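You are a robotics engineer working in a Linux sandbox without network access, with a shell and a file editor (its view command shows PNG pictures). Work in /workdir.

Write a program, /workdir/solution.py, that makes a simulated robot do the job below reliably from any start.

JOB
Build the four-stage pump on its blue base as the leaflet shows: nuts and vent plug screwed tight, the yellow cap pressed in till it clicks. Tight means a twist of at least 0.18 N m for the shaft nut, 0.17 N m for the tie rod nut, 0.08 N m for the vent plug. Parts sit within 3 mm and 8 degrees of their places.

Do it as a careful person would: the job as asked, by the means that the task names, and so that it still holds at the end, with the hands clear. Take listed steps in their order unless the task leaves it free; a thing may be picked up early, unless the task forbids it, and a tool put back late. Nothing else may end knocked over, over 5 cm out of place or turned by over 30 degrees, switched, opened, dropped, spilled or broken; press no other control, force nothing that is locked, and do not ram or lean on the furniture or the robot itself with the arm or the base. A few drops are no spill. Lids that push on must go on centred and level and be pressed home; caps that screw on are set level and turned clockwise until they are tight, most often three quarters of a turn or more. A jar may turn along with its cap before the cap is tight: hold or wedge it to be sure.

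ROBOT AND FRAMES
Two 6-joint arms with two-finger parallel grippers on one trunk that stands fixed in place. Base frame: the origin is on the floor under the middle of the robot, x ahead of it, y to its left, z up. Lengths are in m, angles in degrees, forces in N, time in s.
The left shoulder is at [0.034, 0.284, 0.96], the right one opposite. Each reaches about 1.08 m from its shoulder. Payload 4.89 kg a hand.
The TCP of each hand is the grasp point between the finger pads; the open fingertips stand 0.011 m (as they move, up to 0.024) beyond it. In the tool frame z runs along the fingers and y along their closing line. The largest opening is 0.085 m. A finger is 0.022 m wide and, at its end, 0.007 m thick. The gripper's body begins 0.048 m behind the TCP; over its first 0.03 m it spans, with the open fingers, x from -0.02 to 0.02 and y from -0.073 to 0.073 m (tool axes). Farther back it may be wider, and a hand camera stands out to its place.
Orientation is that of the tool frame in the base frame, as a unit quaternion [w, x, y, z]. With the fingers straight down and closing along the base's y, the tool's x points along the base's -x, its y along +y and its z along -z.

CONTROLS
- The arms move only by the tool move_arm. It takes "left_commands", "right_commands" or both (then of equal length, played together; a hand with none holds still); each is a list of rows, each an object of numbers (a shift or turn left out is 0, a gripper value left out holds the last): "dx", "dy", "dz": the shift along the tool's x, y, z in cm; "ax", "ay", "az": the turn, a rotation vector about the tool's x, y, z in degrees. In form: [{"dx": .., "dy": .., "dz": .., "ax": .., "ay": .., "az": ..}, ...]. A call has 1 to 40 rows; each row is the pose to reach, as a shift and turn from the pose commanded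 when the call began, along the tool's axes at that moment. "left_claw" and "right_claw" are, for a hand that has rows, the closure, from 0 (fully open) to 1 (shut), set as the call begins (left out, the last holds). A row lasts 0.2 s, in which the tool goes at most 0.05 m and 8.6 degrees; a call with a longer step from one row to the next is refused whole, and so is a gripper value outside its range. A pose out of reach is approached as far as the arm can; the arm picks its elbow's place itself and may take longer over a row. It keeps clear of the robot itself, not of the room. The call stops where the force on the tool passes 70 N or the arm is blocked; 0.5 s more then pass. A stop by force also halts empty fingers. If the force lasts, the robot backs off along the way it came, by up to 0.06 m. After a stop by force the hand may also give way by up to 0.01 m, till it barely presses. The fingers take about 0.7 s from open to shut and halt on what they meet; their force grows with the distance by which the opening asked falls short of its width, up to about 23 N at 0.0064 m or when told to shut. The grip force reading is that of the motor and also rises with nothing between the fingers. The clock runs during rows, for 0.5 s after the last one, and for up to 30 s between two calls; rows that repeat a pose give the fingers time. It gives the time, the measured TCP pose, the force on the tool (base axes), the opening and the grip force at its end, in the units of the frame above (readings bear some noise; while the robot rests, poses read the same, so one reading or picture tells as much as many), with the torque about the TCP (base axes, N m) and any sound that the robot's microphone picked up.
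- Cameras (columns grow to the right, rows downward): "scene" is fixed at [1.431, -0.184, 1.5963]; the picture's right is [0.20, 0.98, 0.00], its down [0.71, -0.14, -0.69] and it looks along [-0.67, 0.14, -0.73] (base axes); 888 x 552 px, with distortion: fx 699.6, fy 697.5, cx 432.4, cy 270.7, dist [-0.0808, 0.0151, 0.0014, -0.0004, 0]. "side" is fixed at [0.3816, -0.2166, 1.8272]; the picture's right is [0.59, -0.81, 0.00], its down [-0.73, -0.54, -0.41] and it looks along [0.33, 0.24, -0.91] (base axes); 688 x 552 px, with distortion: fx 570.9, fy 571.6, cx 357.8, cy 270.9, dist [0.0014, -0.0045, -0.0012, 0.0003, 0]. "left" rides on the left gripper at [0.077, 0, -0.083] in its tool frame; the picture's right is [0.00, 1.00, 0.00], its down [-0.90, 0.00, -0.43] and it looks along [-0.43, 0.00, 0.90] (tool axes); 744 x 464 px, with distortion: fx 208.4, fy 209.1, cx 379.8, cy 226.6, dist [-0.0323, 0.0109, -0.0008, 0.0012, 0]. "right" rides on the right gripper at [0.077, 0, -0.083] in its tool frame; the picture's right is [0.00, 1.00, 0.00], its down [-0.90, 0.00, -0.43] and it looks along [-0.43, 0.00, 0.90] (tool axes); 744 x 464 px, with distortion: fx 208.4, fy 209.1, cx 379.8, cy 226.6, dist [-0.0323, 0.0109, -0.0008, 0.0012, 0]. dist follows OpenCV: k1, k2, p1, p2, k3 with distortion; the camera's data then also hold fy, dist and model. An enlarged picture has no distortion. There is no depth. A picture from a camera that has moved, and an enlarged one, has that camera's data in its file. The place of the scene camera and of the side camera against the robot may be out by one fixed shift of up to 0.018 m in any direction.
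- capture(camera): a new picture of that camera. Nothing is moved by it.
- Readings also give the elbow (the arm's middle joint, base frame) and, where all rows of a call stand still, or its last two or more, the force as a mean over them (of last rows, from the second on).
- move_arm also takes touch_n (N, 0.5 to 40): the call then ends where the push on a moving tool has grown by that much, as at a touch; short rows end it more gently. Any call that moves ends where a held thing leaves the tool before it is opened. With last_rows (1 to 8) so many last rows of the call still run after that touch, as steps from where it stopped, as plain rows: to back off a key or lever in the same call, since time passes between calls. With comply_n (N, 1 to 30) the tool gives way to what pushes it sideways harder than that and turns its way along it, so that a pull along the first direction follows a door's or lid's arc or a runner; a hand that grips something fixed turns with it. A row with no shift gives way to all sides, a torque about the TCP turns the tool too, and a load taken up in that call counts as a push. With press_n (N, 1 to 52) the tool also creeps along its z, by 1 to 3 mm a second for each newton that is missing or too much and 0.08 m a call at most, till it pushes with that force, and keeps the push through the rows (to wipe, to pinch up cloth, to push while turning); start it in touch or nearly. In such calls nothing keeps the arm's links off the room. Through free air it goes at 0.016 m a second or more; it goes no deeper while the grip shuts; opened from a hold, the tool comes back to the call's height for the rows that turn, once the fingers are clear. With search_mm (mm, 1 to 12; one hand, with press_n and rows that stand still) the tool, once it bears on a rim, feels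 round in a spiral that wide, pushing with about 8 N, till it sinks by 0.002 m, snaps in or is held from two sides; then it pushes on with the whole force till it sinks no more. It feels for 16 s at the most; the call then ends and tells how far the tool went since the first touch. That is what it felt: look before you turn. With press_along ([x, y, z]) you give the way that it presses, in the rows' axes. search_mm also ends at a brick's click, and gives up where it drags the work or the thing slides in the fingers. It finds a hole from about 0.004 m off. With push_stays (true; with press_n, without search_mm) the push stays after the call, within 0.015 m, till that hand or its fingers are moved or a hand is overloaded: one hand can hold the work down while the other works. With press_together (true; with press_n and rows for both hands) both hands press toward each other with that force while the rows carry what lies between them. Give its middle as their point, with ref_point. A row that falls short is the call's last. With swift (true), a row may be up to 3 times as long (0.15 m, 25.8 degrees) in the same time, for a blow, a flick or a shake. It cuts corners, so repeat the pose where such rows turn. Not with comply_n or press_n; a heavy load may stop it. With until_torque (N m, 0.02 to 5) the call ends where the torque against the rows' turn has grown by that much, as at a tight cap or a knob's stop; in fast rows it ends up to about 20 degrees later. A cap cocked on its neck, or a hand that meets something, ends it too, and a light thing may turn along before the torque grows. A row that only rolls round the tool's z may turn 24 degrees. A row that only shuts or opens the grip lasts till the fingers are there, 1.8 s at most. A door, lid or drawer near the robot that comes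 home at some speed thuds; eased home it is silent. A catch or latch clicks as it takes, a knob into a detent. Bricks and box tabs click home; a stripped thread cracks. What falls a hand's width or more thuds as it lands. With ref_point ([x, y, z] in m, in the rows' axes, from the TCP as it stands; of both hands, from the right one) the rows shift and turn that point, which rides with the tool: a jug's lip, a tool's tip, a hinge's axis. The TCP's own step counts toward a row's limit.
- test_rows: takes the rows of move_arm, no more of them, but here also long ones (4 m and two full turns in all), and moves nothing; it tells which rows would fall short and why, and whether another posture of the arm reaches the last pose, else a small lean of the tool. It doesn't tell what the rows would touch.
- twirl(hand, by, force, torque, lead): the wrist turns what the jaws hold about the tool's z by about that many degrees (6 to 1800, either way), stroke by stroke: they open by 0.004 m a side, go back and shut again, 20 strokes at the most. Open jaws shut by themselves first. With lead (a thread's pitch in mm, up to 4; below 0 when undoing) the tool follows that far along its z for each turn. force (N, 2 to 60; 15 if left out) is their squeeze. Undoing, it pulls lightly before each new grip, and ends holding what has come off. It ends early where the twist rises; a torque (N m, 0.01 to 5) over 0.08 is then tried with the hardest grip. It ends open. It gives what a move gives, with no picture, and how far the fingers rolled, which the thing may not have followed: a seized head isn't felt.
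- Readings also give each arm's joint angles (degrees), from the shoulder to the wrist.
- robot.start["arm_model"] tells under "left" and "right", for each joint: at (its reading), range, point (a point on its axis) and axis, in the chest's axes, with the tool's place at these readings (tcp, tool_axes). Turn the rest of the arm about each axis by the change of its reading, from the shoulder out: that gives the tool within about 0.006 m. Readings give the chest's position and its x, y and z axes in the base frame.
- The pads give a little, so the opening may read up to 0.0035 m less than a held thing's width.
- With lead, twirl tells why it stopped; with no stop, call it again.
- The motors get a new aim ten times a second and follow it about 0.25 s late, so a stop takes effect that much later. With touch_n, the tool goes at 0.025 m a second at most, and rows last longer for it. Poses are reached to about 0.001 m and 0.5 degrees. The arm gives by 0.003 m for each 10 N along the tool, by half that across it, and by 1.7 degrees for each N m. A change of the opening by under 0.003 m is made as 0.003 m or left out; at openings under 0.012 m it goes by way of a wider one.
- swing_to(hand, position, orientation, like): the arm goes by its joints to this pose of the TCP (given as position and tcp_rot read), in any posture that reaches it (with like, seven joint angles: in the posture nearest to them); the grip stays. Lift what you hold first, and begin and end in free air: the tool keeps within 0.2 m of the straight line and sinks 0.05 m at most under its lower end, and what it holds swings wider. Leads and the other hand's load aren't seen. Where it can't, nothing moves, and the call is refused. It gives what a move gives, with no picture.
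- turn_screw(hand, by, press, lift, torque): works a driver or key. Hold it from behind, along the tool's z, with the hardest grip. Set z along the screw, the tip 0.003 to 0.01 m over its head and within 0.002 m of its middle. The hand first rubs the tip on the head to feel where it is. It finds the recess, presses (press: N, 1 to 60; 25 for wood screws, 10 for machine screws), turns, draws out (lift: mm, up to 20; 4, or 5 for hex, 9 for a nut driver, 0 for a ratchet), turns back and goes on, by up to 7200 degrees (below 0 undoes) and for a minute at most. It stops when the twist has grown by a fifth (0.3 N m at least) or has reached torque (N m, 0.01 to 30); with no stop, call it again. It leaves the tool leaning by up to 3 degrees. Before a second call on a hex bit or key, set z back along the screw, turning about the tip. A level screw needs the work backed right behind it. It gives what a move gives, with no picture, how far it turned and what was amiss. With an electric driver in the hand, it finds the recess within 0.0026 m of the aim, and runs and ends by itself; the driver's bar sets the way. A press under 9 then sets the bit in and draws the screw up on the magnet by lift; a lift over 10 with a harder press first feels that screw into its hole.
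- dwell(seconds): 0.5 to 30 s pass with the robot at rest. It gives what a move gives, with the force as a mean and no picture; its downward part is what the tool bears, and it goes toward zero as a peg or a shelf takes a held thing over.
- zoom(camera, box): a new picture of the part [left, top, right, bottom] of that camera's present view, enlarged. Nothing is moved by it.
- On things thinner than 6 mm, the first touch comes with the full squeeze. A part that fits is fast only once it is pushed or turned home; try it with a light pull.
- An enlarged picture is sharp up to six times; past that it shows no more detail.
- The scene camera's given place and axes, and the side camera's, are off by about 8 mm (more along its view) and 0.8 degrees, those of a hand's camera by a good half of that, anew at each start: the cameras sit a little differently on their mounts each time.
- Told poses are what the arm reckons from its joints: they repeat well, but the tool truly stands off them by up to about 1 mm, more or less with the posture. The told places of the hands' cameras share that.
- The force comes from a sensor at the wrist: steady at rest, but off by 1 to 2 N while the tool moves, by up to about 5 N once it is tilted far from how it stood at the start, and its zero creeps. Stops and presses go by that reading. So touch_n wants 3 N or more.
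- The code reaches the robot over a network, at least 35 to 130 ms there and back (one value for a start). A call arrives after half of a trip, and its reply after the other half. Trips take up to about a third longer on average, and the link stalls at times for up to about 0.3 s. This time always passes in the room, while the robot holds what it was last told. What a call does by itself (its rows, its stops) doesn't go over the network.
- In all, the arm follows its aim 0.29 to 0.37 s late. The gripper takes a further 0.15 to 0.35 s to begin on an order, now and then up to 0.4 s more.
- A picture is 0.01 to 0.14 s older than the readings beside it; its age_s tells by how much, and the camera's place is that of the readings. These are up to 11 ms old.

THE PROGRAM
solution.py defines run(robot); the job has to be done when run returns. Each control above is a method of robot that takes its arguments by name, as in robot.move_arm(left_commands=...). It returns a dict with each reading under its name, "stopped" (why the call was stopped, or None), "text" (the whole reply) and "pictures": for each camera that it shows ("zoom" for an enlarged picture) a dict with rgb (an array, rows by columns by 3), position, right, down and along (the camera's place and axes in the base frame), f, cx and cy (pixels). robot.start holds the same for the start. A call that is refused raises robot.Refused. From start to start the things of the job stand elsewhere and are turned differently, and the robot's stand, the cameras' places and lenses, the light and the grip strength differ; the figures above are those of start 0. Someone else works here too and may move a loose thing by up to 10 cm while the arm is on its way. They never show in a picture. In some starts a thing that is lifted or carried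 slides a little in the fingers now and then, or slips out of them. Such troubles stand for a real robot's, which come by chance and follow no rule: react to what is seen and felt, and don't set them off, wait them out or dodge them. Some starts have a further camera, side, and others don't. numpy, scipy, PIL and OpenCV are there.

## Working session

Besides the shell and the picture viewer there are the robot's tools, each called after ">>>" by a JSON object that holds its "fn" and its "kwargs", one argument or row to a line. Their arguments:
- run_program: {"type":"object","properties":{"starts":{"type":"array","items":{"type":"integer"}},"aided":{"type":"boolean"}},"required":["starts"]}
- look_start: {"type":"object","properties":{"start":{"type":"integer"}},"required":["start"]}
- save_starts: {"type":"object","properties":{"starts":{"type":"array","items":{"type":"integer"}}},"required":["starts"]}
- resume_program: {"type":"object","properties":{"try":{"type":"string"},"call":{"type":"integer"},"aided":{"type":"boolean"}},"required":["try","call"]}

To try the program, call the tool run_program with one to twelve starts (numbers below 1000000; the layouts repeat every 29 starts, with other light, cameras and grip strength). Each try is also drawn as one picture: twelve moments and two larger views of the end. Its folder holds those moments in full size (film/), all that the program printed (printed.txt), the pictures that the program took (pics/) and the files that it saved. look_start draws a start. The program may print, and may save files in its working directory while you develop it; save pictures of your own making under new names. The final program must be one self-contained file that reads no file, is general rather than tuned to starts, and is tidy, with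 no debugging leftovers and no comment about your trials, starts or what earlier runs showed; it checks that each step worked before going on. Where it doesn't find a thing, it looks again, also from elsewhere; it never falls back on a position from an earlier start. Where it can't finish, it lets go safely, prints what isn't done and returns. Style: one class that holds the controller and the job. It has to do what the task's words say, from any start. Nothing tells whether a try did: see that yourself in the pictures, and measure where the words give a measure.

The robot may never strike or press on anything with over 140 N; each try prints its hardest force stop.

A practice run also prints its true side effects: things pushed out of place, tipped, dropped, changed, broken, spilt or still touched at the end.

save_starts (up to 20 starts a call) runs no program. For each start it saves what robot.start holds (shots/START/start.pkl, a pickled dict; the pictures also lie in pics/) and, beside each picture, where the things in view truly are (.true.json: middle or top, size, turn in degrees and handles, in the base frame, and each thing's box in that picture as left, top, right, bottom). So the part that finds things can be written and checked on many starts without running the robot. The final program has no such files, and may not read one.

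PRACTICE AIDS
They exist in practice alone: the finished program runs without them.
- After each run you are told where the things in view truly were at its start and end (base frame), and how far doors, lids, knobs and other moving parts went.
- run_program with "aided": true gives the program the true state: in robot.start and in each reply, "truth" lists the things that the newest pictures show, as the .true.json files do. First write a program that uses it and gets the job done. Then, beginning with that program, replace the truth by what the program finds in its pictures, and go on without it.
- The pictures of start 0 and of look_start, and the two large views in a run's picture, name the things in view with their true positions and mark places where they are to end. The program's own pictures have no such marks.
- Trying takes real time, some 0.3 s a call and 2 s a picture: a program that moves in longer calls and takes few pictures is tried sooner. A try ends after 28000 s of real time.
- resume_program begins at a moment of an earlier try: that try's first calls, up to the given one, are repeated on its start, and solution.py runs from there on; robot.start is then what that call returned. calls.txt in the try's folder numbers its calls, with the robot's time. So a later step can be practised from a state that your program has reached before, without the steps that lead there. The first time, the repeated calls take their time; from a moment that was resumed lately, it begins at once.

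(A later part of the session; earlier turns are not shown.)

```bash
cd /workdir; sed -n 1,420p src/d_job.py
```

```text
# The job

CELL = 4.0
GRID = np.mgrid[500:1400:CELL, -900:900:CELL, BENCH:BENCH + 1].transpose(1, 2, 3, 0)[:, :, 0]
PLAY = 14.0     # by how much the fingers open wider than a loose part
SNUG = 8.0      # the same, for a part on the pump
NARROW = 17.0   # the opening of a hand that only looks or feels
WIDE = 85.0     # the largest opening
CARRY = 50.0    # fingertips and loads travel this high, over the tallest loose part
STROKE = 330.0  # how far the wrist turns between two grips
FAST = 23.9     # how far it turns in one row
SLOW = 9.0      # the same, where a thread may come tight
TRIES = 8       # how often a step is taken up


class Hitch(Exception):
    """Something did not go as planned, and the step has to be taken up again."""


class Misfit(Hitch):
    """A hitch after which the base's place is in doubt."""


class Plan(NamedTuple):
    """One carry: the tool's pose on the part, and the pose in which the part is to end."""
    hand: str
    part: Part
    take: np.ndarray
    goal: np.ndarray


def cells(points):
    """The index of these points in GRID."""
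    return tuple(np.clip(np.rint((points - GRID[0, 0]) / CELL).astype(int), 0, np.array(GRID.shape) - 1).T[:2])


class PumpBuilder:
    """Controls the robot and does the job. One hand works at a time, while the other is parked."""

    def __init__(self, robot):
        self.robot = robot
        self.readings = dict(robot.start)
        self.sounds = ""                                           # what was heard during the present step
        self.lenses = {name: (picture["f"], (picture["cx"], picture["cy"]), np.array(picture["rgb"].shape[1::-1]))
                       for name, picture in robot.start["pictures"].items()}
        self.hand = HANDS[1]                                       # the working hand
        self.aims = {hand: self.measured(hand) for hand in HANDS}  # the poses last commanded
        self.tools = {hand: [] for hand in HANDS}                  # readings of each tool from its told camera
        self.mounts = {hand: np.eye(4) for hand in HANDS}          # each camera's true pose from its told one
        self.benches = dict.fromkeys(HANDS, BENCH)                 # the bench's height, as each arm reckons it
        self.bases = dict.fromkeys(HANDS, pose(BENCH * UP))        # the base's pose, likewise
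        self.mat = np.zeros(GRID.shape[:2], bool)                  # which cells of GRID are bare mat
        self.clutter = np.zeros((0, 3))                            # points on all that is no part of the pump
        self.places = {step: Part(step.kind, pose(step.seat)) for step in STEPS}  # in the base's frame
        self.fitted = []                                           # those of the places that are filled
        self.tight = set()                                         # the steps whose part was felt to be tight
        self.loose = []                                            # the parts on the bench
        self.held = None                                           # a part, with its pose in the tool's frame
        self.stray = None                                          # a part that has to be seen again

    @property
    def hands(self):
        """Both hands, the working one first."""
        return sorted(HANDS, key=lambda hand: hand != self.hand)

    @property
    def aim(self):
        return self.aims[self.hand]

    @property
    def bench(self):
        return self.benches[self.hand]

    @property
    def base(self):
        return self.bases[self.hand]

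    @property
    def gap(self):
        return 1000 * self.readings[f"{self.hand}_finger_gap"]

    @property
    def wrist(self):
        """By how much the wrist is turned anticlockwise from its middle."""
        return SIDE[self.hand] * self.readings[f"{self.hand}_joint angles"][-1]

    @property
    def twist(self):
        """The reading of the torque against a clockwise turn."""
        return self.readings[f"{self.hand}_wrist_torque"][2]

    def measured(self, hand=None):
        hand = hand or self.hand
        turn = Rotation.from_quat(np.roll(self.readings[f"{hand}_tcp_rot"], -1)).as_rotvec(degrees=True)
        return pose(1000 * np.array(self.readings[f"{hand}_position"]), turn)

    def seat(self, step):
        return self.base @ self.places[step].pose

    # Moving

    def call(self, control, **arguments):
        try:
            reply = getattr(self.robot, control)(**arguments)
        except self.robot.Refused as refusal:
            raise Hitch(f"the robot refused: {refusal}") from refusal
        self.readings.update(reply)
        self.sounds += reply["text"].partition("heard:")[2].partition("\n")[0]
        return reply

    def send(self, rows, gap=None, **options):
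        """Plays rows of shifts and turns on the working hand. Returns whether a touch or a twist ended them."""
        options[f"{self.hand}_commands"] = [dict(zip(("dx", "dy", "dz", "ax", "ay", "az"), row))
                                            for row in np.divide(rows, (10, 10, 10, 1, 1, 1)).tolist()]
        if gap is not None:
            options[f"{self.hand}_claw"] = float(np.clip(1 - gap / WIDE, 0, 1))
        stopped = self.call("move_arm", **options)["stopped"] or ""
        start, end, now = self.aim, self.aim @ pose(rows[-1][:3], rows[-1][3:]), self.measured()
        if "on the row's line" in stopped:
            way = (end - start)[:3, 3]
            end = shifted(end, way * ((now - end)[:3, 3] @ way) / max(way @ way, 1e-6))
        miss = inv(end) @ now
        astray = norm(miss[:3, 3]) > 5 or norm(turn_of(miss)) > 3
        # Readings scatter round the commanded pose, so that is taken to lie halfway to them.
        halfway = end @ pose(miss[:3, 3] / 2, turn_of(miss) / 2)
        self.aims[self.hand] = now if astray or "measured one" in stopped else halfway
        if self.held and ("left the tool" in stopped or self.gap < 3):
            self.release(SNUG)
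            raise Hitch("it slipped out of the fingers")
        if "asked" in stopped:
            return True
        if stopped and "left the tool" not in stopped or astray and "out of reach" in self.readings["text"]:
            raise Misfit(stopped or "the arm fell short")
        return False

    def move(self, *goals, stride=45.0, **options):
        """Moves the working hand through the goals. Returns whether a touch ended the move."""
        way = []
        for a, b in itertools.pairwise(map(coordinates, (self.aim, *goals))):
            count = int(max(norm(b[:3] - a[:3]) / stride, norm(b[3:] - a[3:]) / 7.6)) + 1
            way += [tool_pose(*point) for point in np.linspace(a, b, count + 1)[1:]]
        while way:
            steps = (inv(self.aim) @ tool for tool in way[:40])
            rows = list(itertools.takewhile(lambda row: norm(row[3:]) < 165,
                                            (np.append(step[:3, 3], turn_of(step)) for step in steps)))
            if self.send(rows, **options):
                return True
            del way[:len(rows)]
        return False

    def grip(self, gap):
        self.send(np.zeros((1, 6)), gap)

    def roll(self, angle, position, stride=FAST, **options):
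        """Turns the hand clockwise round its own axis while it goes to the position."""
        end = np.append(apply(inv(self.aim), position), (0, 0, angle))
        return self.send(np.linspace(0, end, int(abs(angle) / stride) + 2)[1:], **options)

    def route(self, goal, via, obstacles):
        """The cost and the poses of a way to the goal through a point, high enough to clear everything."""
        start, end = coordinates(self.aim), coordinates(goal)
        line = [start]
        for a, b in itertools.pairwise((start, np.append(via, (start + end)[2:] / 2), end)):
            count = int(max(norm(b[:2] - a[:2]) / 22, norm(b[3:] - a[3:]) / 7.5)) + 1
            line += list(np.linspace(a, b, count + 1)[1:])
        load = self.held and self.held.points
        lowest = self.bench + CARRY + (load[:, 2].max() if self.held else fingertip(self.gap))
        heights, cost = [], 0.0
        for x, y, z, yaw, lean in line:
            if self.held:
                z = end[2] if norm(self.base[:2, 3] - (x, y)) < 110 else lowest
                cost += 40 * np.any(norm(obstacles[:, :2] - (x, y), axis=1) < self.held.kind.radius + 12)
            for z in max(z, lowest) + np.arange(0, 200, 12):
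                tool = within_reach(self.hand, tool_pose(x, y, z, yaw, lean))
                if clearance(self.hand, shifted(tool, -10 * UP), self.gap, obstacles, load) > 8:
                    break
            else:
                cost += 1e4
            heights.append(z)
        heights = maximum_filter1d(heights, 3)
        heights = np.minimum(np.maximum.accumulate(heights), np.maximum.accumulate(heights[::-1])[::-1])
        poses = [within_reach(self.hand, tool_pose(x, y, z, yaw, lean))
                 for (x, y, _, yaw, lean), z in zip(line, heights)]
        poses = [poses[0], *poses, poses[-1], goal]  # a repeated pose keeps the arm from cutting the corner
        cost += sum(norm((a - b)[:3, 3]) for a, b in itertools.pairwise([self.aim] + poses))
        return cost, poses

    def travel(self, goal, gap=None):
        """Takes the hand to a pose over the bench. Loads are carried low, and over bare mat where that is near."""
        goal, obstacles = within_reach(self.hand, goal), self.obstacles()
        middle = (self.aim + goal)[:2, 3] / 2
        routes = [self.route(goal, middle, obstacles)]
        if apart(self.aim, goal) > 100 and (self.held or routes[0][0] > 1e4):
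            spots = self.free_spots(40)
            vias = {tuple(spots[norm(spots - middle - shift, axis=1).argmin()])
                    for shift in itertools.product((-160, -70, 0, 70), (-80, 0, 80)) if len(spots)}
            routes += [self.route(goal, via, obstacles) for via in vias]
        self.move(*min(routes, key=lambda route: route[0])[1])
        if gap is not None and abs(gap - self.gap) > 3:
            self.grip(gap)

    def hover(self, tool, gap):
        """Takes the empty hand to a pose, or as far over it as is needed to keep clear."""
        obstacles = self.obstacles()
        while min(clearance(self.hand, within_reach(self.hand, tool), g, obstacles) for g in (gap, self.gap)) < 10:
            tool = shifted(tool, 12 * UP)
        self.travel(tool, gap)

    def park(self):
        self.travel(tool_pose(560, 520 * SIDE[self.hand], 1020, 0, 0))

    def use(self, hand):
        if hand != self.hand:
            self.park()
            self.hand = hand

    # Looking

    def look(self, point, radius):
        """An enlarged picture, by the working hand's camera, of what lies within the radius of the point."""
        local = apply(inv(self.measured() @ pose((77, 0, -83), (0, -25.5, 0)) @ pose(turn=(0, 0, 90))), point)
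        focal, centre, size = self.lenses[self.hand]
        half = size * np.clip(focal * radius / local[2] / size[1], 0.085, 0.27)
        middle = np.clip(focal * local[:2] / local[2] + centre, half, size - half)
        reply = self.call("zoom", camera=self.hand, box=[int(edge) for edge in (*(middle - half), *(middle + half))])
        view = View(reply["pictures"]["zoom"], self.mounts[self.hand], self.measured(), self.gap)
        # The camera's pose is told with less noise than the tool's, so the tool is placed by the camera.
        self.tools[self.hand].append(inv(view.told) @ view.tool)
        view.tool = view.told @ np.mean(self.tools[self.hand], axis=0)
        return view

    def look_round(self, point, radius, height, yaws):
        """Pictures of a point from several sides, with the hand at a height over it."""
        views = []
        for yaw in sorted(yaws, reverse=bool(yaw_of(self.aim) > 0)):
            self.hover(tool_pose(*point + height * UP, yaw, 0), WIDE)
            views.append(self.look(point, radius))
        return views

    def overlook(self, x, y, yaw=0.0):
        """A wide picture of the bench round a point, from high up."""
        if y * SIDE[self.hand] < -100:
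            self.use(HANDS[int(y < 0)])
        point = np.array([x, y, self.bench])
        for lean in range(0, 45, 5):
            tool = tool_pose(*point, yaw, lean) @ pose((0, 0, -270 / np.cos(np.radians(lean))))
            if arm_line(self.hand, tool)[1] > 0:
                break
        self.hover(tool, NARROW)
        return self.look(point, 220)

    def sweep(self):
        """Wide pictures of the whole bench, taken as they are called for."""
        for yaw, side in itertools.product((0, -45), (SIDE[self.hand], -SIDE[self.hand])):
            for x, y in ((730, 110), (980, 110), (980, 370), (940, 620), (700, 620), (730, 370)):
                yield self.overlook(x, y * side, yaw * side)

    def on_plate(self, points, margin):
        return np.all(np.abs(apply(inv(self.base), points)) < np.add(PLATE, margin), axis=-1)

    # Surveying

    def survey(self):
        """Looks over the bench with both hands: calibrates their cameras and finds the base and the parts."""
        views = {}
        for hand in HANDS:
            self.use(hand)
            views[hand] = [self.overlook(x, y * SIDE[hand], yaw * SIDE[hand]) for x, y, yaw in (
                (760, 300, 80), (760, 470, 0), (990, 440, 0), (990, 150, 0), (760, 130, 0), (760, 300, -80))]
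            self.calibrate(views[hand])
        self.locate_base(sum(views.values(), []))
        self.chart(sum(views.values(), []))
        for hand in reversed(HANDS):
            self.use(hand)
            self.feel_bench()
            mark = min(self.loose, key=lambda part: self.remoteness(part.pose[:2, 3]) - 300 * part.score
                       - 4 * min(part.kind.radius, 25))
            self.calibrate(views[hand] + self.look_round(mark.pose[:3, 3], 80, 75, (-100, 0, 100)))
            self.measure_base([hand])

    def remoteness(self, spot):
        """How unhandy a spot is for the working hand: far from its side of the bench, or close to the base."""
        return norm(spot - (740, 300 * SIDE[self.hand])) - 3 * min(norm(spot - self.base[:2, 3]), 170)

    def calibrate(self, views):
        """Finds the camera's true place on the hand, from parts that show in several pictures."""
        marks, sightings = [], []
        for view in views:
            for part in view.find_parts(self.bench):
                if part.score > 0.6:
                    marks.append(part)
                    mark = next(number for number, other in enumerate(marks)
                                if other.kind is part.kind and apart(other.pose, part.pose) < 25)
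                    face = apply(part.pose, (0, 0, part.kind.face[1]))
                    sightings.append((mark, view, view.project(face), face[2]))
        if not sightings:
            raise Hitch("no parts are to be seen")
        numbers = np.array([sighting[0] for sighting in sightings])
        same = numbers[:, None] == numbers

        def misses(change):
            self.mounts[self.hand][:] = pose(change[:3], change[3:])
            places = np.array([view.ground(pixel, height)[:2] for _, view, pixel, height in sightings])
            scatter = places - same @ places / same.sum(axis=1, keepdims=True)
            return np.r_[scatter.ravel() / 0.25, change[:3] / 6, change[3:] / 0.6]

        misses(least_squares(misses, np.zeros(6), loss="soft_l1").x)

    def feel_bench(self):
        """Measures the bench's height by touching bare mat with the fingertips."""
        touch = tool_pose(*min(self.free_spots(40), key=self.remoteness), self.bench + fingertip(NARROW), 0, 0)
        self.hover(shifted(touch, CARRY * UP), NARROW)
        if self.move(shifted(touch, -10 * UP), stride=4, touch_n=4) and abs((self.aim - touch)[2, 3]) < 8:
            self.benches[self.hand] = self.aim[2, 3] - fingertip(self.gap)

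    def locate_base(self, views):
        """Finds the base in these wide pictures or, failing that, in further ones."""
        for view in itertools.chain(views, self.sweep()):
            base, score = view.find_base(self.bench, self.fitted)
            if score > 0.55:
                return self.move_base(base, HANDS)
        raise Hitch("the base is not to be seen")

    def measure_base(self, hands):
        """Measures the base from close above it."""
        for _ in range(3):
            views = self.look_round(apply(self.base, 110 * UP), 90, 100, (-70, 0, 70))
            start = shifted(self.base, (self.bench - self.base[2, 3]) * UP)
            base, support = fit_edges(views, partial(base_edges, self.fitted), start, (10, 10, 0, 0, 0, 7))
            if support > 0.5:
                return self.move_base(base, hands)
            self.locate_base(self.overlook(*self.base[:2, 3] + (-90, y)) for y in (0, 120, -120))
        raise Misfit("the base cannot be measured")

    def move_base(self, base, hands):
        change = base @ inv(self.base)
        self.bases.update({hand: change @ self.bases[hand] for hand in hands})

    def chart(self, views):
        """Maps the parts, the bare mat, and what else stands on it: low things in its midst, the leaflet behind."""
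        for view in views:
            self.note(view, trusted=True)
            green = cv2.blur(sample(view.colours["mat"], view.project(GRID)), (3, 3)) > 0.75
            self.mat |= binary_opening(green, iterations=2)
        for part in self.loose:
            self.mat |= norm(GRID - part.pose[:3, 3], axis=2) < part.kind.extent + 8
        low = GRID[binary_opening(binary_fill_holes(self.mat) & ~self.mat, np.ones((5, 5))) & ~self.on_plate(GRID, 25)]
        hidden = binary_opening(~self.mat, np.ones((25, 1))) & (GRID[..., 0] > self.base[0, 3] + 80)
        edge = GRID[1:][hidden[1:] & self.mat[:-1]][::3]
        self.clutter = np.vstack([low + 8 * UP, low + 16 * UP])
        for part in self.loose:
            self.clear_round(part)
        self.clutter = np.vstack([self.clutter] + [edge + (0.25 * height, 0, height) for height in range(4, 290, 12)])

    def clear_round(self, part):
        """Takes the clutter beside a part off the map: the part itself hides the mat there."""
        self.clutter = self.clutter[norm(self.clutter - part.middle, axis=1) > part.kind.radius + 28]

    # Finding parts

    def note(self, view, trusted=False):
        """Brings the list of loose parts up to date with a picture. A part that has turned up in a new place
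        may have fallen over, which one picture does not always show."""
        self.loose = [part for part in self.loose
                      if view.share("mat", apply(part.pose, ring(*part.kind.face)[:, :3])) < 0.7]
        for part in view.find_parts(self.bench):
            part.sure = trusted and part.score > 0.65
            rivals = [other for other in self.loose if other.overlaps(part)]
            if not self.on_plate(part.pose[:3, 3], 6) and all(
                    (other.sure, other.score) < (part.sure, part.score) for other in rivals):
                self.loose = [other for other in self.loose if other not in rivals] + [part]

    def forget(self, part):
        self.loose = [other for other in self.loose
                      if not other.overlaps(part) or other.sure and other.kind is not part.kind]

    def suspects(self, view, kind):
        """Points at which the kind's colour shows without a known cause, each with the level that it lies over:
        the mat, or the top of the pump."""
        pump = [(part.kind.drums, self.base @ part.pose) for part in self.fitted]
        known = [(part.kind.drums, part.pose) for part in self.loose if part.sure]
        top = max([BODY.top] + [part.pose[2, 3] + part.kind.face[1] for part in self.fitted if part.kind.radius > 20])
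        for level, area, causes in (
                (0, binary_fill_holes(self.mat), known + pump + [((BODY, INLET, *POSTS), self.base)]),
                (top, self.on_plate(GRID, -10), known + [thing for thing in pump if thing[0] is kind.drums])):
            for radius in sorted({kind.radius, min(kind.radius, 14)}, reverse=True):
                blobs = view.blobs(kind.colour, radius, self.bench + level + 10)
                for blob in sorted(blobs, key=lambda point: norm(view.project(point) - view.size / 2)):
                    if area[cells(blob)] and not any(view.covers(*cause, blob) for cause in causes):
                        yield blob, level

    def examine(self, kind, point, level):
        """Looks at a point from three sides. Returns whether a part of the kind lies there, and notes it."""
        views = self.look_round(point, kind.extent + 30, 75, (-100, 0, 100))
        alike = [other for other in KINDS if other.colour == kind.colour and abs(other.radius - kind.radius) < 3]
        parts = [part for other in alike if (part := identify(views, other, point, self.bench + level))]
        part = max(parts, key=lambda fit: fit.score, default=None)
        if not part or any(norm(apply(self.base, other.middle) - part.middle) < 8 for other in self.fitted):
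            return False
        level = (part.pose[2, 3] if part.standing else part.bottom) - self.bench
        part.level = level if level > 1.2 else 0.0
        part.rest_on(self.bench)
        self.forget(part)
        self.clear_round(part)
        self.loose.append(part)
        return part.kind is kind

    def search(self, kind, views):
        """Goes through wide pictures until a part of the kind turns up that is not yet known for sure."""
        examined = []
        for view in views:
            self.note(view)
            for point, level in self.suspects(view, kind):
                if all(norm(point - other) > 10 for other in examined):
                    examined.append(point)
                    if self.examine(kind, point, level):
                        return True
        return False

    def search_near(self, part):
```

```bash
cd /workdir; sed -n 420,900p src/d_job.py
```

```text
    def search_near(self, part):
        shifts = ((0, 0), (70, 100), (70, -100), (-100, 0))
        return self.search(part.kind, (self.overlook(*part.middle[:2] + shift) for shift in shifts))

    def candidates(self, kind):
        """The loose parts of a kind; one that lies on the pump goes first. Searches if none is known for sure."""
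        parts = [part for part in self.loose if part.kind is kind]
        if not any(part.sure for part in parts):
            hints = (self.overlook(*part.middle[:2]) for part in sorted(parts, key=lambda part: -part.score))
            if not self.search(kind, itertools.chain(hints, self.sweep())):
                raise Hitch("none is to be seen")
        parts = sorted((part for part in self.loose if part.kind is kind and part.sure), key=lambda part: -part.score)
        return [part for part in parts if part.level > 30] or parts

    # Planning

    def obstacles(self, but=None):
        """Points on all that stands on the bench, but for what the fingers may touch of one part."""
        def points(part):
            if part is not but:
                return part.points
            return apply(part.pose, LUG_POINTS) if part.kind is HEAD else np.zeros((0, 3))

        pump = [points(part) for part in self.places.values() if part is but or part in self.fitted]
        return np.vstack([self.clutter, apply(self.base, np.vstack([BASE_POINTS, *pump])), *map(points, self.loose)])

    def free_spots(self, radius):
        """Points of the mat with nothing within the radius."""
        free = self.mat.astype(np.uint8)
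        free[cells(self.obstacles())] = 0
        room = CELL * cv2.distanceTransform(free, cv2.DIST_L2, 5)
        return GRID[::4, ::4, :2][room[::4, ::4] > radius]

    def leaves(self, hand, step, spare, tools):
        """Those of the poses at the seat in which the hand can let go of the step's part, with room to spare.
        Where the palm would meet the shaft's end, they are raised, and the part slides down the rest of the way."""
        obstacles = self.obstacles(self.places[step])
        for lift in np.arange(0, max(1, 96 - step.seat[2]), 4):
            rise = step.entry + 6 + 4 * spare - step.seat[2] - lift
            raised = [shifted(tool, lift * UP) for tool in tools]
            if found := roomy(hand, raised, step.kind, SNUG, obstacles, rise, 2.5 + spare):
                return found
        return []

    def stances(self, step):
        """The hands and the leans with which the step's part can be fitted, each with its poses; upright first."""
        stances = []
        for lean, hand in itertools.product(LEANS[:4 if step.rest else 8], self.hands):
            if tools := self.leaves(hand, step, 1, [self.seat(step) @ grasp(step.kind, yaw, lean) for yaw in YAWS]):
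                stances.append((hand, lean, tools))
        if not stances:
            raise Hitch("no hand reaches its place")
        return stances

    def direct_plan(self, step, parts, stances):
        """A carry of one of the parts straight to its seat."""
        for (hand, lean, ends), part in itertools.product(stances, [part for part in parts if part.standing]):
            yaws = [yaw_of(end) - yaw_of(self.base) for end in ends] if step.kind is HEAD else range(0, 360, 10)
            tools = [part.pose @ grasp(part.kind, yaw, lean) for yaw in yaws]
            for take in roomy(hand, tools, part.kind, PLAY, self.obstacles(part), CARRY, 2):
                return Plan(hand, part, take, self.seat(step))
        return None

    def drop_offs(self, hand, held, lean, origin, receiver):
        """Poses on bare mat in which a hand with this lean can leave a part so held, within reach of the
        receiving hand. Those on the way from the origin to the base come first."""
        def detour(spot):
            return norm(spot - origin[:2, 3]) + 1.2 * abs(norm(spot - self.base[:2, 3]) - 170)

        def reached(spot):
            return all(arm_line(arm, tool_pose(*spot, BENCH + 90, 0, tilt))[1] > 12
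                       for arm, tilt in ((hand, max(lean, 0)), (receiver, 0)))

        spots = filter(reached, sorted(self.free_spots(held.kind.extent + 26), key=detour))
        hanging = Part(held.kind, tool_pose(0, 0, 0, 0, lean) @ held.pose)
        tool = tool_pose(*-hanging.middle[:2], -hanging.bottom, 0, lean)
        for spot in itertools.islice(spots, 0, 60, 2):
            tools = [upright((*spot, self.benches[hand]), yaw) @ tool for yaw in YAWS]
            for leave in roomy(hand, tools, held.kind, PLAY, self.obstacles(), CARRY + 10, 6)[::4]:
                yield leave @ held.pose

    def relay_plan(self, parts, receiver, useful):
        """A carry of one of the parts to bare mat, with a useful outcome. A fallen part is righted on the way."""
        for part in parts:
            obstacles = self.obstacles(part)
            for lean, ways in itertools.groupby(handlings(part), key=lambda way: way[1]):
                takes = [take for take, _ in ways]
                for hand in self.hands:
                    for take in roomy(hand, takes, part.kind, PLAY, obstacles, CARRY, 2)[:1]:
                        held = Part(part.kind, inv(take) @ part.pose)
                        for goal in self.drop_offs(hand, held, lean, part.pose, receiver):
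                            if not part.standing or useful(Part(part.kind, goal)):
                                return Plan(hand, part, take, goal)
        return None

    # Handling

    def close_on(self, kind, play):
        self.grip(0)
        if abs(self.gap - 2 * kind.radius + 1) > 3:
            self.grip(2 * kind.radius + play)
            raise Hitch("the fingers did not close on it")

    def release(self, play):
        self.stray, self.held = Part(self.held.kind, self.measured() @ self.held.pose, self.held.score), None
        self.grip(2 * self.stray.kind.radius + play)

    def pick(self, plan):
        """Looks at the part again from close by, and takes it."""
        part, kind, hold = plan.part, plan.part.kind, inv(plan.part.pose) @ plan.take
        self.use(plan.hand)
        self.travel(shifted(plan.take, CARRY * UP), 2 * kind.radius + PLAY)
        part.rest_on(self.bench)
        view = self.look(part.middle, 85)
        self.note(view)
        seen = view.follow(part, 7)
        if seen.score < 0.7 * part.score:
            self.forget(part)
            self.stray = part
            raise Hitch("it is no longer where it was")
        part.pose, take = seen.pose, seen.pose @ hold
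        if not roomy(self.hand, [take], kind, PLAY, self.obstacles(part), 0, 1):
            raise Hitch("something is in the way")
        self.move(shifted(take, (CARRY - 6) * UP))
        if self.move(take, touch_n=8):
            tips = [(0, side * (self.gap / 2 + 4), fingertip(self.gap) - 3) for side in (1, -1)]
            self.clutter = np.vstack([self.clutter, apply(self.measured(), tips)])
            raise Hitch("the fingers met something")
        part.sure = False
        self.close_on(kind, PLAY)
        self.forget(part)
        view = self.look(part.middle, kind.extent + 14)
        part = view.follow(part, 2.5)
        self.held = Part(kind, inv(view.tool) @ part.pose, part.score)

    def has_slid(self):
        """Whether the held part has moved in the fingers. If so, it is measured again."""
        kind = self.held.kind
        view = self.look(apply(self.measured(), self.held.middle), kind.extent + 14)
        expected, pivot = view.tool @ self.held.pose, pose((0, 0, kind.waist), -turn_of(self.held.pose))
        same, support = fit_edges([view], kind.edges, expected, (2, 2, 0, 0, 0, 0), pivot)
        starts = [view.tool @ shifted(self.held.pose, (x, 0, z)) for x in (-5, 0, 5) for z in (-5, 0, 5)]
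        spin = 3 * (kind is HEAD)
        best = best_fits([view], kind, starts, ((3, 0, 3, 0, 10, spin), (1, 0.7, 1, 0, 3, spin / 2)), pivot)[0]
        change = inv(expected) @ best.pose
        if norm((same - expected)[:3, 3]) < 0.5 and support > best.score - 0.1 and norm(turn_of(change)) < 1.2 \
                and norm(change[:3, 3]) < 2:
            return False
        if best.score < 0.5:
            raise Hitch("it lies askew in the fingers")
        self.held = Part(kind, inv(view.tool) @ best.pose, best.score)
        return True

    def carry(self, goal, height, choose):
        """Brings the held part to a height over the goal, anew whenever it slides in the fingers.
        Returns the pose for letting go, which choose picks from those that put the part at the goal."""
        for _ in range(4):
            yaws = range(0, 360, 360 if self.held.kind is HEAD else 10)
            leaves = choose([placing(turned(goal, yaw), self.held.pose) for yaw in yaws])
            if not leaves:
                break
            self.travel(shifted(leaves[0], ((goal - leaves[0] @ self.held.pose)[2, 3] + height) * UP))
            if not self.has_slid():
                return leaves[0]
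        raise Hitch("it lies badly in the fingers")

    def set_down(self, leave):
        """Lowers the held part onto the mat and lets go."""
        self.move(shifted(leave, -1.0 * UP), touch_n=5)
        self.release(PLAY)
        self.stray.rest_on(self.bench)
        self.loose.append(self.stray)
        self.stray = None

    def relay(self, plan):
        self.pick(plan)
        self.set_down(self.carry(plan.goal, CARRY, lambda tools: roomy(
            self.hand, tools, plan.part.kind, PLAY, self.obstacles(), CARRY, 2)))

    def put_aside(self):
        """Sets the held part down on bare mat, upright if it can."""
        lean = np.clip(lean_of(inv(self.held.pose)), -52, max(LEANS))
        for goal in self.drop_offs(self.hand, self.held, lean, self.aim, self.hand):
            self.travel(shifted(placing(goal, self.held.pose), CARRY * UP))
            return self.set_down(placing(goal, self.held.pose))
        raise Hitch("there is no room to put it down")

    def fetch(self, step):
        """Takes a part for the step. First moves it, or what is in the way, if it cannot go straight to its seat."""
        stances = self.stances(step)
        for _ in range(6):
            parts = self.candidates(step.kind)
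            if plan := self.direct_plan(step, parts, stances):
                self.use(plan.hand)
                self.measure_port(step)
                return self.pick(plan)
            neighbours = [other for other in self.loose if other.sure and other not in parts and any(
                apart(other.pose, part.pose) < other.kind.extent + part.kind.radius + 20 for part in parts)]
            plan = (self.relay_plan(parts, stances[0][0], lambda part: self.direct_plan(step, [part], stances))
                    or self.relay_plan(neighbours, self.hand, lambda part: True))
            if not plan:
                break
            self.relay(plan)
        for part in self.candidates(step.kind):
            part.sure = False
        raise Hitch("no hand can bring it to its place")

    # Fitting

    def measure_port(self, step):
        """The head has some play on the stack, so its ports are measured before they are filled."""
        if port := {PLUG: VENT, CAP: PORT}.get(step.kind):
            seat, mouth = self.base @ pose(step.seat), ring(port.radius, step.entry - step.seat[2])
            views = self.look_round(seat[:3, 3], 30, 55, [0])
            found, support = fit_edges(views, lambda eye: mouth, seat, (2.5, 2.5, 0, 0, 0, 0))
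            if support < 0.4:
                raise Misfit("its port is not to be seen")
            self.places[step].pose = inv(self.base) @ found

    def insert(self, step):
        """Brings the held part over its seat, lowers it as far as it goes, and lets go."""
        def foot(tool):
            return (tool @ self.held.pose)[2, 3] - self.bench

        leave = self.carry(self.seat(step), step.entry + 18 - step.seat[2], partial(self.leaves, self.hand, step, 0))
        goal, home = shifted(leave, -0.5 * UP), max(step.seat[2] + step.rest, foot(leave)) + 1.2
        self.move(shifted(leave, (step.entry + 8 - foot(leave)) * UP))
        for _ in range(4):
            if not self.move(goal, stride=4, touch_n=5) or foot(self.measured()) < home:
                break
            if foot(self.measured()) > step.entry - 1.5:
                self.send(np.zeros((3, 6)), press_n=6, search_mm=4, press_along=(-self.aim[2, :3]).tolist())
                self.aims[self.hand] = self.measured()
            goal[:2, 3] = self.measured()[:2, 3]
            self.move(shifted(goal, (self.aim - goal)[2, 3] * UP))
        if foot(self.measured()) > max(home, step.entry - 2):
            raise Misfit("it does not go on")
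        self.release(SNUG)

    def glance(self, step, rest):
        """Whether one picture from where the hand is shows the step's part no higher than the rest over its seat."""
        seat, kind = self.seat(step), step.kind
        view = self.look(apply(seat, (kind.face[1] + rest) * UP), kind.extent + 15)
        found, support = fit_edges([view], kind.edges, shifted(seat, rest * UP), (1.5, 1.5, 4, 0, 0, 0))
        return support > 0.68 and (found - seat)[2, 3] < rest + 1.4 and apart(found, seat) < 2

    def gauge(self, step):
        """How far the step's part stands over its seat, seen from two sides; infinite if it is not there."""
        seat, kind, way = self.seat(step), step.kind, step.entry - step.seat[2]
        views = self.look_round(apply(seat, (kind.waist + way / 2) * UP), kind.extent + 15 + way / 3, 60, (-45, 45))
        starts = [shifted(seat, height * UP) for height in np.arange(0, way + 3, 4)]
        part = best_fits(views, kind, starts, ((3, 3, 2.5, 0, 0, 0), (1, 1, 1, 5, 5, 0)), pose(kind.waist * UP))[0]
        if part.score < 0.55 or (part.pose - seat)[2, 3] < -4:
            return np.inf
        return (part.pose - seat)[2, 3] + 0.5 * kind.radius * np.radians(tilt_of(part.pose))

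    def straddle(self, step, height=0.0):
        """Sets the open fingers round the step's part, which stands at a height over its seat."""
        for lean, hand in itertools.product(LEANS, self.hands):
            where = shifted(self.bases[hand] @ self.places[step].pose, height * UP)
            tools = [where @ grasp(step.kind, yaw, lean) for yaw in YAWS]
            if tools := roomy(hand, tools, step.kind, SNUG, self.obstacles(self.places[step]), 5, 2.5):
                self.use(hand)
                tool = min(tools, key=lambda tool: abs(yaw_of(tool) - yaw_of(self.aim)))
                if apart(self.aim, tool) > 2 or abs(self.gap - 2 * step.kind.radius - SNUG) > 3:
                    self.hover(shifted(tool, 30 * UP), 2 * step.kind.radius + SNUG)
                    self.move(shifted(tool, 25 * UP), touch_n=8)
                if self.move(tool, touch_n=8):
                    raise Misfit("the fingers met something")
                return tool
        raise Hitch("no hand reaches it")

    def settle(self, step):
        """Whether the step's part rests on its seat. One that is caught over it is levelled and lowered."""
        for tolerance in (1.5, 2.0, 2.5, 3.0):
            height = self.gauge(step)
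            if height == np.inf or height < step.rest + tolerance:
                return height < np.inf
            tool = self.straddle(step, height)
            self.close_on(step.kind, SNUG)
            self.move(shifted(tool, -min(height - step.rest + 1, 8) * UP), stride=3, touch_n=10)
            self.grip(2 * step.kind.radius + SNUG)
        raise Misfit("it is caught over its seat")

    def turn(self, step, centre, angle, torque, stride):
        """One stroke: winds the open hand back, grips, and turns the part. Returns whether the twist rose
        to the torque. The centre is the TCP's place at the end of the stroke."""
        self.roll(self.wrist - angle / 2, centre + step.pitch * angle / 360 * UP)
        idle = self.twist
        self.close_on(step.kind, SNUG)
        try:
            return self.roll(angle, centre, stride, until_torque=torque + max(0.0, idle - self.twist))
        finally:
            self.grip(2 * step.kind.radius + SNUG)

    def run_down(self, step, centre):
        """Screws a part down to its seat without force, slowly at the last."""
        strokes = int(360 * step.rest / step.pitch / STROKE)
        for stride in [FAST] * strokes + [SLOW]:
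            if self.turn(step, centre, STROKE, min(0.12, step.torque), stride):
                break

    def tighten(self, step, centre):
        """Turns a part until the twist passes what is asked, turns it on for a margin, and feels the twist again."""
        felt = False
        for _ in range(7):
            before, felt = felt, self.turn(step, centre, STROKE, step.torque + 0.02, SLOW)
            if before and felt:
                self.tight.add(step)
                break
            if felt:
                self.turn(step, centre, 240, 1.75 * step.torque, SLOW)

    def screw(self, step, *stages):
        """Sets the hand's axis on the part's middle, goes through the stages, and unwinds the wrist."""
        tool, middle = self.straddle(step, 1.0), apply(self.seat(step), step.kind.waist * UP)
        centre, wrist = middle + tool[:3, 2] * (1 - apply(inv(tool), middle)[2]), self.wrist
        try:
            for stage in stages:
                stage(step, centre)
        finally:
            self.roll(self.wrist - wrist, centre + UP)

    def press(self, step):
        """Presses the cap with shut fingers, harder each time, until it has clicked."""
        _, _, _, yaw, lean = coordinates(self.straddle(step, step.rest))
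        over = self.seat(step)[:3, 3] + (step.kind.height + 12) * UP
        tool = tool_pose(*over, yaw, lean) @ pose((0, 0, -fingertip(0)))
        self.move(tool)
        self.grip(0)
        self.move(shifted(tool, -17 * UP), stride=4, touch_n=4)
        for force in (25, 38, 52):
            self.send(np.zeros((6, 6)), press_n=force)
            if clicked := "snap" in self.sounds or "click" in self.sounds:
                break
        self.aims[self.hand] = shifted(self.measured(), -0.3 * self.readings[f"{self.hand}_force"][2] * UP)
        self.move(shifted(tool, 10 * UP))
        self.grip(50)
        if not clicked:
            raise Hitch("it has not clicked")

    def recover(self, step):
        """Looks for a stray part. Returns whether it is the step's part, and on its seat."""
        if self.stray.kind is step.kind and apart(self.stray.pose, self.seat(step)) < 60 and self.settle(step):
            return True
        self.search_near(self.stray)
        self.stray = None
        return False

    def fit(self, step):
        """Does one step, or takes it up again after a hitch."""
        if not (self.stray and self.recover(step)):
            self.fetch(step)
            self.sounds = ""
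            self.insert(step)
            if not (self.glance(step, step.rest) or self.settle(step)):
                raise Misfit("it is not on its seat")
        if step in TIES:
            self.screw(step, self.run_down)
        elif step.torque:
            self.screw(step, self.run_down, self.tighten)
        elif step.kind is CAP:
            self.press(step)
        if step.rest and not (self.glance(step, 0) or self.gauge(step) < 2.2):
            raise Misfit("it has not gone home")
        self.stray = None
        self.fitted.append(self.places[step])

    def persist(self, name, action):
        """Tries an action until it succeeds, and puts things in order after each hitch."""
        hitch = None
        for _ in range(TRIES):
            try:
                if self.held:
                    self.put_aside()
                if isinstance(hitch, Misfit) and self.mat.any():
                    self.measure_base(HANDS)
                return action()
            except Hitch as caught:
                hitch = caught
                print(f"{name}: {hitch}")
        raise hitch

    def build(self):
        try:
            if not self.mat.any():
                self.persist("survey", self.survey)
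            for step in STEPS[len(self.fitted):]:
                self.persist(step.kind.name, partial(self.fit, step))
                if step is TIES[1]:
                    for nut in (step, *TIES):
                        self.persist(nut.kind.name, partial(self.screw, nut, self.tighten))
        except Hitch:
            print("Not fitted:", ", ".join(step.kind.name for step in STEPS[len(self.fitted):]))
        for step in STEPS[:len(self.fitted)]:
            if step.torque and step not in self.tight:
                print(f"Not felt to be tight: {step.kind.name}")
        with contextlib.suppress(Hitch):
            self.persist("parking", self.park)
```

```bash
cd /workdir; cat dev/make.py dev/tail.py dev/x4.py dev/pv.py dev/mock.py dev/ev.sh dev/tq.py dev/sub.py
```

```text
"""make.py [final | extra.py [try call]]"""
import sys,glob,pickle,gzip,zlib,base64
src='\n\n'.join(open(f).read().rstrip('\n')+'\n' for f in sorted(glob.glob('/workdir/src/*.py')))
a=sys.argv[1:]
if a[:1]==['final']: src+='\n\ndef run(robot):\n    PumpBuilder(robot).build()\n'
else:
    src+=open('/workdir/dev/tail.py').read()
    if a and a[0]!='-': src+=open(a[0]).read()
    if len(a)>2:
        st=pickle.load(gzip.open(f'/workdir/runs/{a[1]}/states.pkl.gz'))[int(a[2])]
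        src+=f'RESUME={base64.b64encode(zlib.compress(st))!r}\n'
compile(src,'solution.py','exec')
open('/workdir/solution.py','w').write(src)


# ---------------------------------------------------------------- development harness
import pickle, time, traceback, sys, os
np.set_printoptions(precision=2, suppress=True, linewidth=200)
LOG = []; T0 = time.time()
def log(*a):
    with open('log.txt', 'a') as f: print(*a, f'@{time.time()-T0:.0f}' if a[0].startswith('  ') else '', file=f)
def P6(M): return np.r_[M[:3, 3], turn_of(M)]
class Dev(PumpBuilder):
    n = 0; npic = 0
    def call(self, control, **k):
        o = super().call(control, **k); self.n += 1; h = self.hand
        who = [f.name for f in traceback.extract_stack()[:-1] if f.name not in ('move', 'call', 'look', 'travel', 'grip', 'wrapper', 'send', 'hover', 'look_round', 'roll')][-1]
        extra = [l[:150] for l in o['text'].split('\n') if not l.startswith(('left_', 'right_', 'chest', 't:', 'right joints', 'left joints'))]
        if control == 'zoom':
            pic = dict(o['pictures']['zoom']); self.npic += 1
            cv2.imwrite(f'v{self.n:03d}.jpg', pic.pop('rgb')[..., ::-1], [cv2.IMWRITE_JPEG_QUALITY, 95, cv2.IMWRITE_JPEG_SAMPLING_FACTOR, cv2.IMWRITE_JPEG_SAMPLING_FACTOR_444]) if SAVE else pic.pop('rgb')
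            LOG.append(dict(pic, n=self.n, k=self.npic, who=who, hand=h, tool=self.measured(), mount=self.mounts[h].copy(), bench=self.bench, step=len(self.fitted), base=self.bases.get(h), gap=self.gap,
                            held=self.held and (self.held.kind.name, self.held.pose.copy()), truth=o.get('truth')))
            log(f'  {self.n} {who} zoom')
        else:
            opts = ' '.join(f'{a.split("_")[-1] if "claw" in a else a}={round(b, 2) if isinstance(b, float) else b}' for a, b in k.items() if not a.endswith(('commands', 'along')))
            log(f"  {self.n} t{o['t']} {who} {h[0]} {len(k.get(h + '_commands', []))} {opts} {coordinates(self.measured()).round(1).tolist()} F{o[h + '_force']} T{o[h + '_wrist_torque'][2]} gap {self.gap:.1f}", *extra)
        return o
    def keep(self):
        st = {k: v for k, v in self.__dict__.items() if k not in ('robot', 'readings')}
        st.update(places=list(self.places.values()), fitted=len(self.fitted), tight={STEPS.index(k) for k in self.tight})
        def enc(v):
            if isinstance(v, Part): return ('Part', dict(v.__dict__, kind=v.kind.name))
            if isinstance(v, list): return [enc(x) for x in v]
            return v
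        STATES[self.n] = pickle.dumps({k: enc(v) for k, v in st.items()})
    def load(self, raw):
        def dec(v):
            if isinstance(v, tuple) and v[0] == 'Part': return Part(**dict(v[1], kind=next(k for k in KINDS if k.name == v[1]['kind'])))
            if isinstance(v, list): return [dec(x) for x in v]
            return v
        self.__dict__.update({k: dec(v) for k, v in pickle.loads(raw).items()})
        self.fitted = self.places[:self.fitted]; self.places = dict(zip(STEPS, self.places)); self.tight = {STEPS[k] for k in self.tight}
    def fit(self, step):
        self.keep(); log(f'STEP {len(self.fitted)} {step.kind.name} at call {self.n}')
        try: return super().fit(step)
        except Hitch as e:
            log('HITCH', len(self.fitted), step.kind.name, 'call', self.n, type(e).__name__, e); raise
    def pick(self, plan):
        log('PLAN', plan.hand, plan.part.kind.name, P6(plan.part.pose), f'{plan.part.score:.2f}', 'take', coordinates(plan.take)[3:], 'goal', P6(plan.goal))
        return super().pick(plan)
    def has_slid(self):
        old = self.held.pose.copy(); r = super().has_slid()
        if r: log('SLID', self.held.kind.name, 'call', self.n, (self.held.pose - old)[:3, 3], turn_of(self.held.pose @ inv(old)), f'{self.held.score:.2f}')
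        return r
    def glance(self, step, rest):
        r = super().glance(step, rest)
        if not r: log('GLANCE failed', step.kind.name, 'call', self.n)
        return r
    def gauge(self, step):
        r = super().gauge(step); log('GAUGE', step.kind.name, 'call', self.n, round(r, 2)); return r
    def examine(self, kind, point, level):
        r = super().examine(kind, point, level); LOG[-1].update(kind=kind.name, P=point, level=level); p = self.loose[-1] if self.loose else None
        log('EXAMINE', kind.name, 'call', self.n, point, level, r, *((p.pose[:3, 3], f'tilt {tilt_of(p.pose):.0f} score {p.score:.2f} level {p.level:.1f}') if r else ())); return r
    def move_base(self, base, hands):
        log('BASE', 'call', self.n, self.hand, P6(base)); super().move_base(base, hands)
    def survey(self):
        super().survey()
        for h in HANDS: log('CAL', h, P6(self.mounts[h]), f'bench {self.benches[h]:.2f}')
        log('LOOSE', {k.name: (sum(p.kind is k and p.sure for p in self.loose), sum(p.kind is k and not p.sure for p in self.loose)) for k in KINDS}, round(min(p.score for p in self.loose if p.sure), 2))
STATES = {}
SAVE = True
RESUME = None
def run(robot):
    d = Job(robot)
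    try:
        if RESUME:
            import zlib, base64; d.load(zlib.decompress(base64.b64decode(RESUME)))
        d.build()
    except Exception:
        traceback.print_exc(file=sys.stdout); log(traceback.format_exc())
    finally:
        import gzip
        pickle.dump(LOG, open('views.pkl', 'wb')); pickle.dump(STATES, gzip.open('states.pkl.gz', 'wb'))
        print('fitted', len(d.fitted), 'calls', d.n, 't', d.readings['t'], 'cpu', round(time.process_time()))
Job = Dev
class Job(Dev):
    """forced drops near and over the pump"""
    LAST=12; P=0.6; dropped=()
    def insert(self,step):
        rng=np.random.default_rng(int(abs(self.mounts['left'][0,3])*1e4)+len(self.fitted)+SEED)
        if len(self.fitted) not in self.dropped and rng.random()<self.P:
            self.dropped=(*self.dropped,len(self.fitted))
            seat=self.seat(step); L=self.leaves(self.hand,step,0,[placing(turned(seat,y),self.held.pose) for y in range(0,360,360 if step.kind is HEAD else 10)])[0]
            goal=within_reach(self.hand,shifted(L,((seat-L@self.held.pose)[2,3]+step.entry+18-step.seat[2])*UP))
            poses=self.route(goal,(self.aim+goal)[:2,3]/2,self.obstacles())[1]; d=rng.uniform(0,90)
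            i=next(i for i,p in enumerate(poses) if apart(p,goal)<=d); a,b=poses[max(i-1,0)],poses[i]
            f=(apart(a,goal)-d)/max(apart(a,b),1e-6); P=shifted(a,(b-a)[:3,3]*min(max(f,0),1))
            self.move(*poses[:i],P); log('DROP',step.kind.name,'call',self.n,(inv(self.base)@self.measured()@self.held.pose)[:3,3].round())
            self.release(SNUG); self.call('dwell',seconds=1.0); raise Hitch('forced drop')
        super().insert(step)
    def fit(self,step):
        if len(self.fitted)>=self.LAST: raise SystemError('end')
        super().fit(step)
SEED=0
"""helpers to look at a run's views"""
import sys,pickle,glob,json,time,os
sys.path.insert(0,'/workdir/dev')
exec('\n'.join(open(f).read() for f in sorted(glob.glob('/workdir/src/*.py'))))
from mont import mont
np.set_printoptions(precision=2,suppress=True,linewidth=200)
KIND={k.name:k for k in KINDS}
def P6(M): return np.r_[M[:3,3],turn_of(M)]
def views(run):
    L=pickle.load(open(f'/workdir/runs/{run}/views.pkl','rb'));fs=sorted(glob.glob(f'/workdir/runs/{run}/pics/*zoom*.png'))
    for l in L:
        j=f'/workdir/runs/{run}/v{l["n"]:03d}.jpg'
        l['file']=j if os.path.exists(j) else fs[l['k']-1] if l['k']<=len(fs) else None
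    return {l['n']:l for l in L}
def V(l):
    return View(dict(l,rgb=cv2.imread(l['file'])[...,::-1]),l['mount'],l['tool'],l['gap'])
def draw(l,v,pts,im=None,col=(0,0,255)):
    im=cv2.imread(l['file']) if im is None else im
    for p in v.project(pts): cv2.circle(im,(int(round(p[0]*8)),int(round(p[1]*8))),8,col,-1,cv2.LINE_AA,3)
    return im
if __name__=='__main__':
    L=views(sys.argv[1]);ns=[min(n for n in L if n>=int(a)) for a in sys.argv[4:]]
    mont([L[n]['file'] for n in ns],'/tmp/m.png',int(sys.argv[2]),int(sys.argv[3]),[f"{n} {L[n]['who']}" for n in ns])
from pv import *
import gzip
def builder(run='013_start11',at=0):
    S=pickle.load(gzip.open(f'/workdir/runs/{run}/states.pkl.gz'));st=pickle.loads(S[sorted(S)[at]])
    class R: start=pickle.load(open('/workdir/shots/0/start.pkl','rb'))
    b=PumpBuilder(R);b.mat=st['mat'];b.bases=st['bases'];b.benches=st['benches'];b.aims=st['aims'];b.hand=st['hand']
    b.clutter=st['clutter'] if 'clutter' in st else st['fixtures'][~b.on_plate(st['fixtures']*(1,1,0)+(0,0,740),20)]
    b.loose=[Part(**dict(v[1],kind=KIND[v[1]['kind']])) for v in st['loose']]
    return b
if __name__=='__main__':
  for run in sys.argv[1:]:
    b=builder(run);print(run,P6(b.base))
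    for step in STEPS:
        t=time.time();S=b.stances(step);o=''
        for _ in range(3):
            parts=[p for p in b.loose if p.kind is step.kind and p.score>.65]
            if plan:=b.direct_plan(step,parts,S): break
            plan=b.relay_plan(parts,S[0][0],lambda p:b.direct_plan(step,[p],S));o+=f' relay {plan.hand} {plan.part.pose[:2,3]} lean {lean_of(plan.take):.0f} -> {plan.goal[:3,3]}'
            b.hand=plan.hand;b.forget(plan.part);b.loose.append(Part(step.kind,plan.goal))
        b.hand=plan.hand;b.forget(plan.part);held=inv(plan.take)@plan.part.pose
        L=b.leaves(b.hand,step,0,[placing(turned(b.seat(step),y),held) for y in range(0,360,360 if step.kind is HEAD else 10)])
        print(step.kind.name,plan.hand,coordinates(L[0])[3:],'lift',round((L[0]@held-b.seat(step))[2,3]),'room',round(clearance(b.hand,L[0],2*step.kind.radius+SNUG,(O:=b.obstacles())[O[:,2]>(L[0]@held)[2,3]+step.kind.grip+.5]),1),o,round(time.time()-t,1))
        b.fitted.append(b.places[step])
#!/bin/bash
for d in /workdir/runs/$1_*; do echo "== $(basename $d) $(tail -1 $d/log.txt | sed 's/.*@/@/')"; grep -E "^(DROP|HITCH|SLID|GLANCE|GAUGE|EXAMINE|Trace)|heard|search_mm|passed its" $d/log.txt | sed 's/it slipped out of the fingers/slip/; s/it is no longer where it was/moved/; s/ \[[^]]*\] F\[[^]]*\] T[^ ]*//' | grep -v "forced drop" | tr -s " " | sed -E "s/([0-9])\.[0-9]*([] ])/\1\2/g" | cut -c1-130; grep LOOSE $d/log.txt | tr -d "' " | sed 's/[a-z]*://g'; done
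import sys,re,glob
for d in sorted(glob.glob(f'/workdir/runs/{sys.argv[1]}_*')):
    print('==',d[-12:]);out='';prev=None
    for l in open(d+'/log.txt'):
        if l.startswith('STEP') and out: print(out);out=''
        if l.startswith('STEP'): name=l.split()[1]
        m=re.search(r'(?:until_torque=([\d.]+))? \[([^]]*)\] F\[[^]]*\] T(\S+)',l)
        if not m: continue
        c=[float(x) for x in m[2].split(',')]
        if 'straddle' in l and 'touch' in l and out and not out.endswith('|'): out+=' |'
        if m[1]:
            if not out: out=name+f' lean{abs(c[4]):.0f}:'
            if 'stopped' in l: out+=f' {m[1]}*{(prev[3]-c[3]+5)%360-5:.0f}'
            elif float(m[1])>0.17: out+=f' {m[1]}~({m[3]})'
            else: out+='.'
        prev=c
    print(out) if out else 0
def sub(f,a,b):
    f='/workdir/'+f; s=open(f).read(); assert s.count(a)==1,(f,a,s.count(a)); open(f,'w').write(s.replace(a,b))
```

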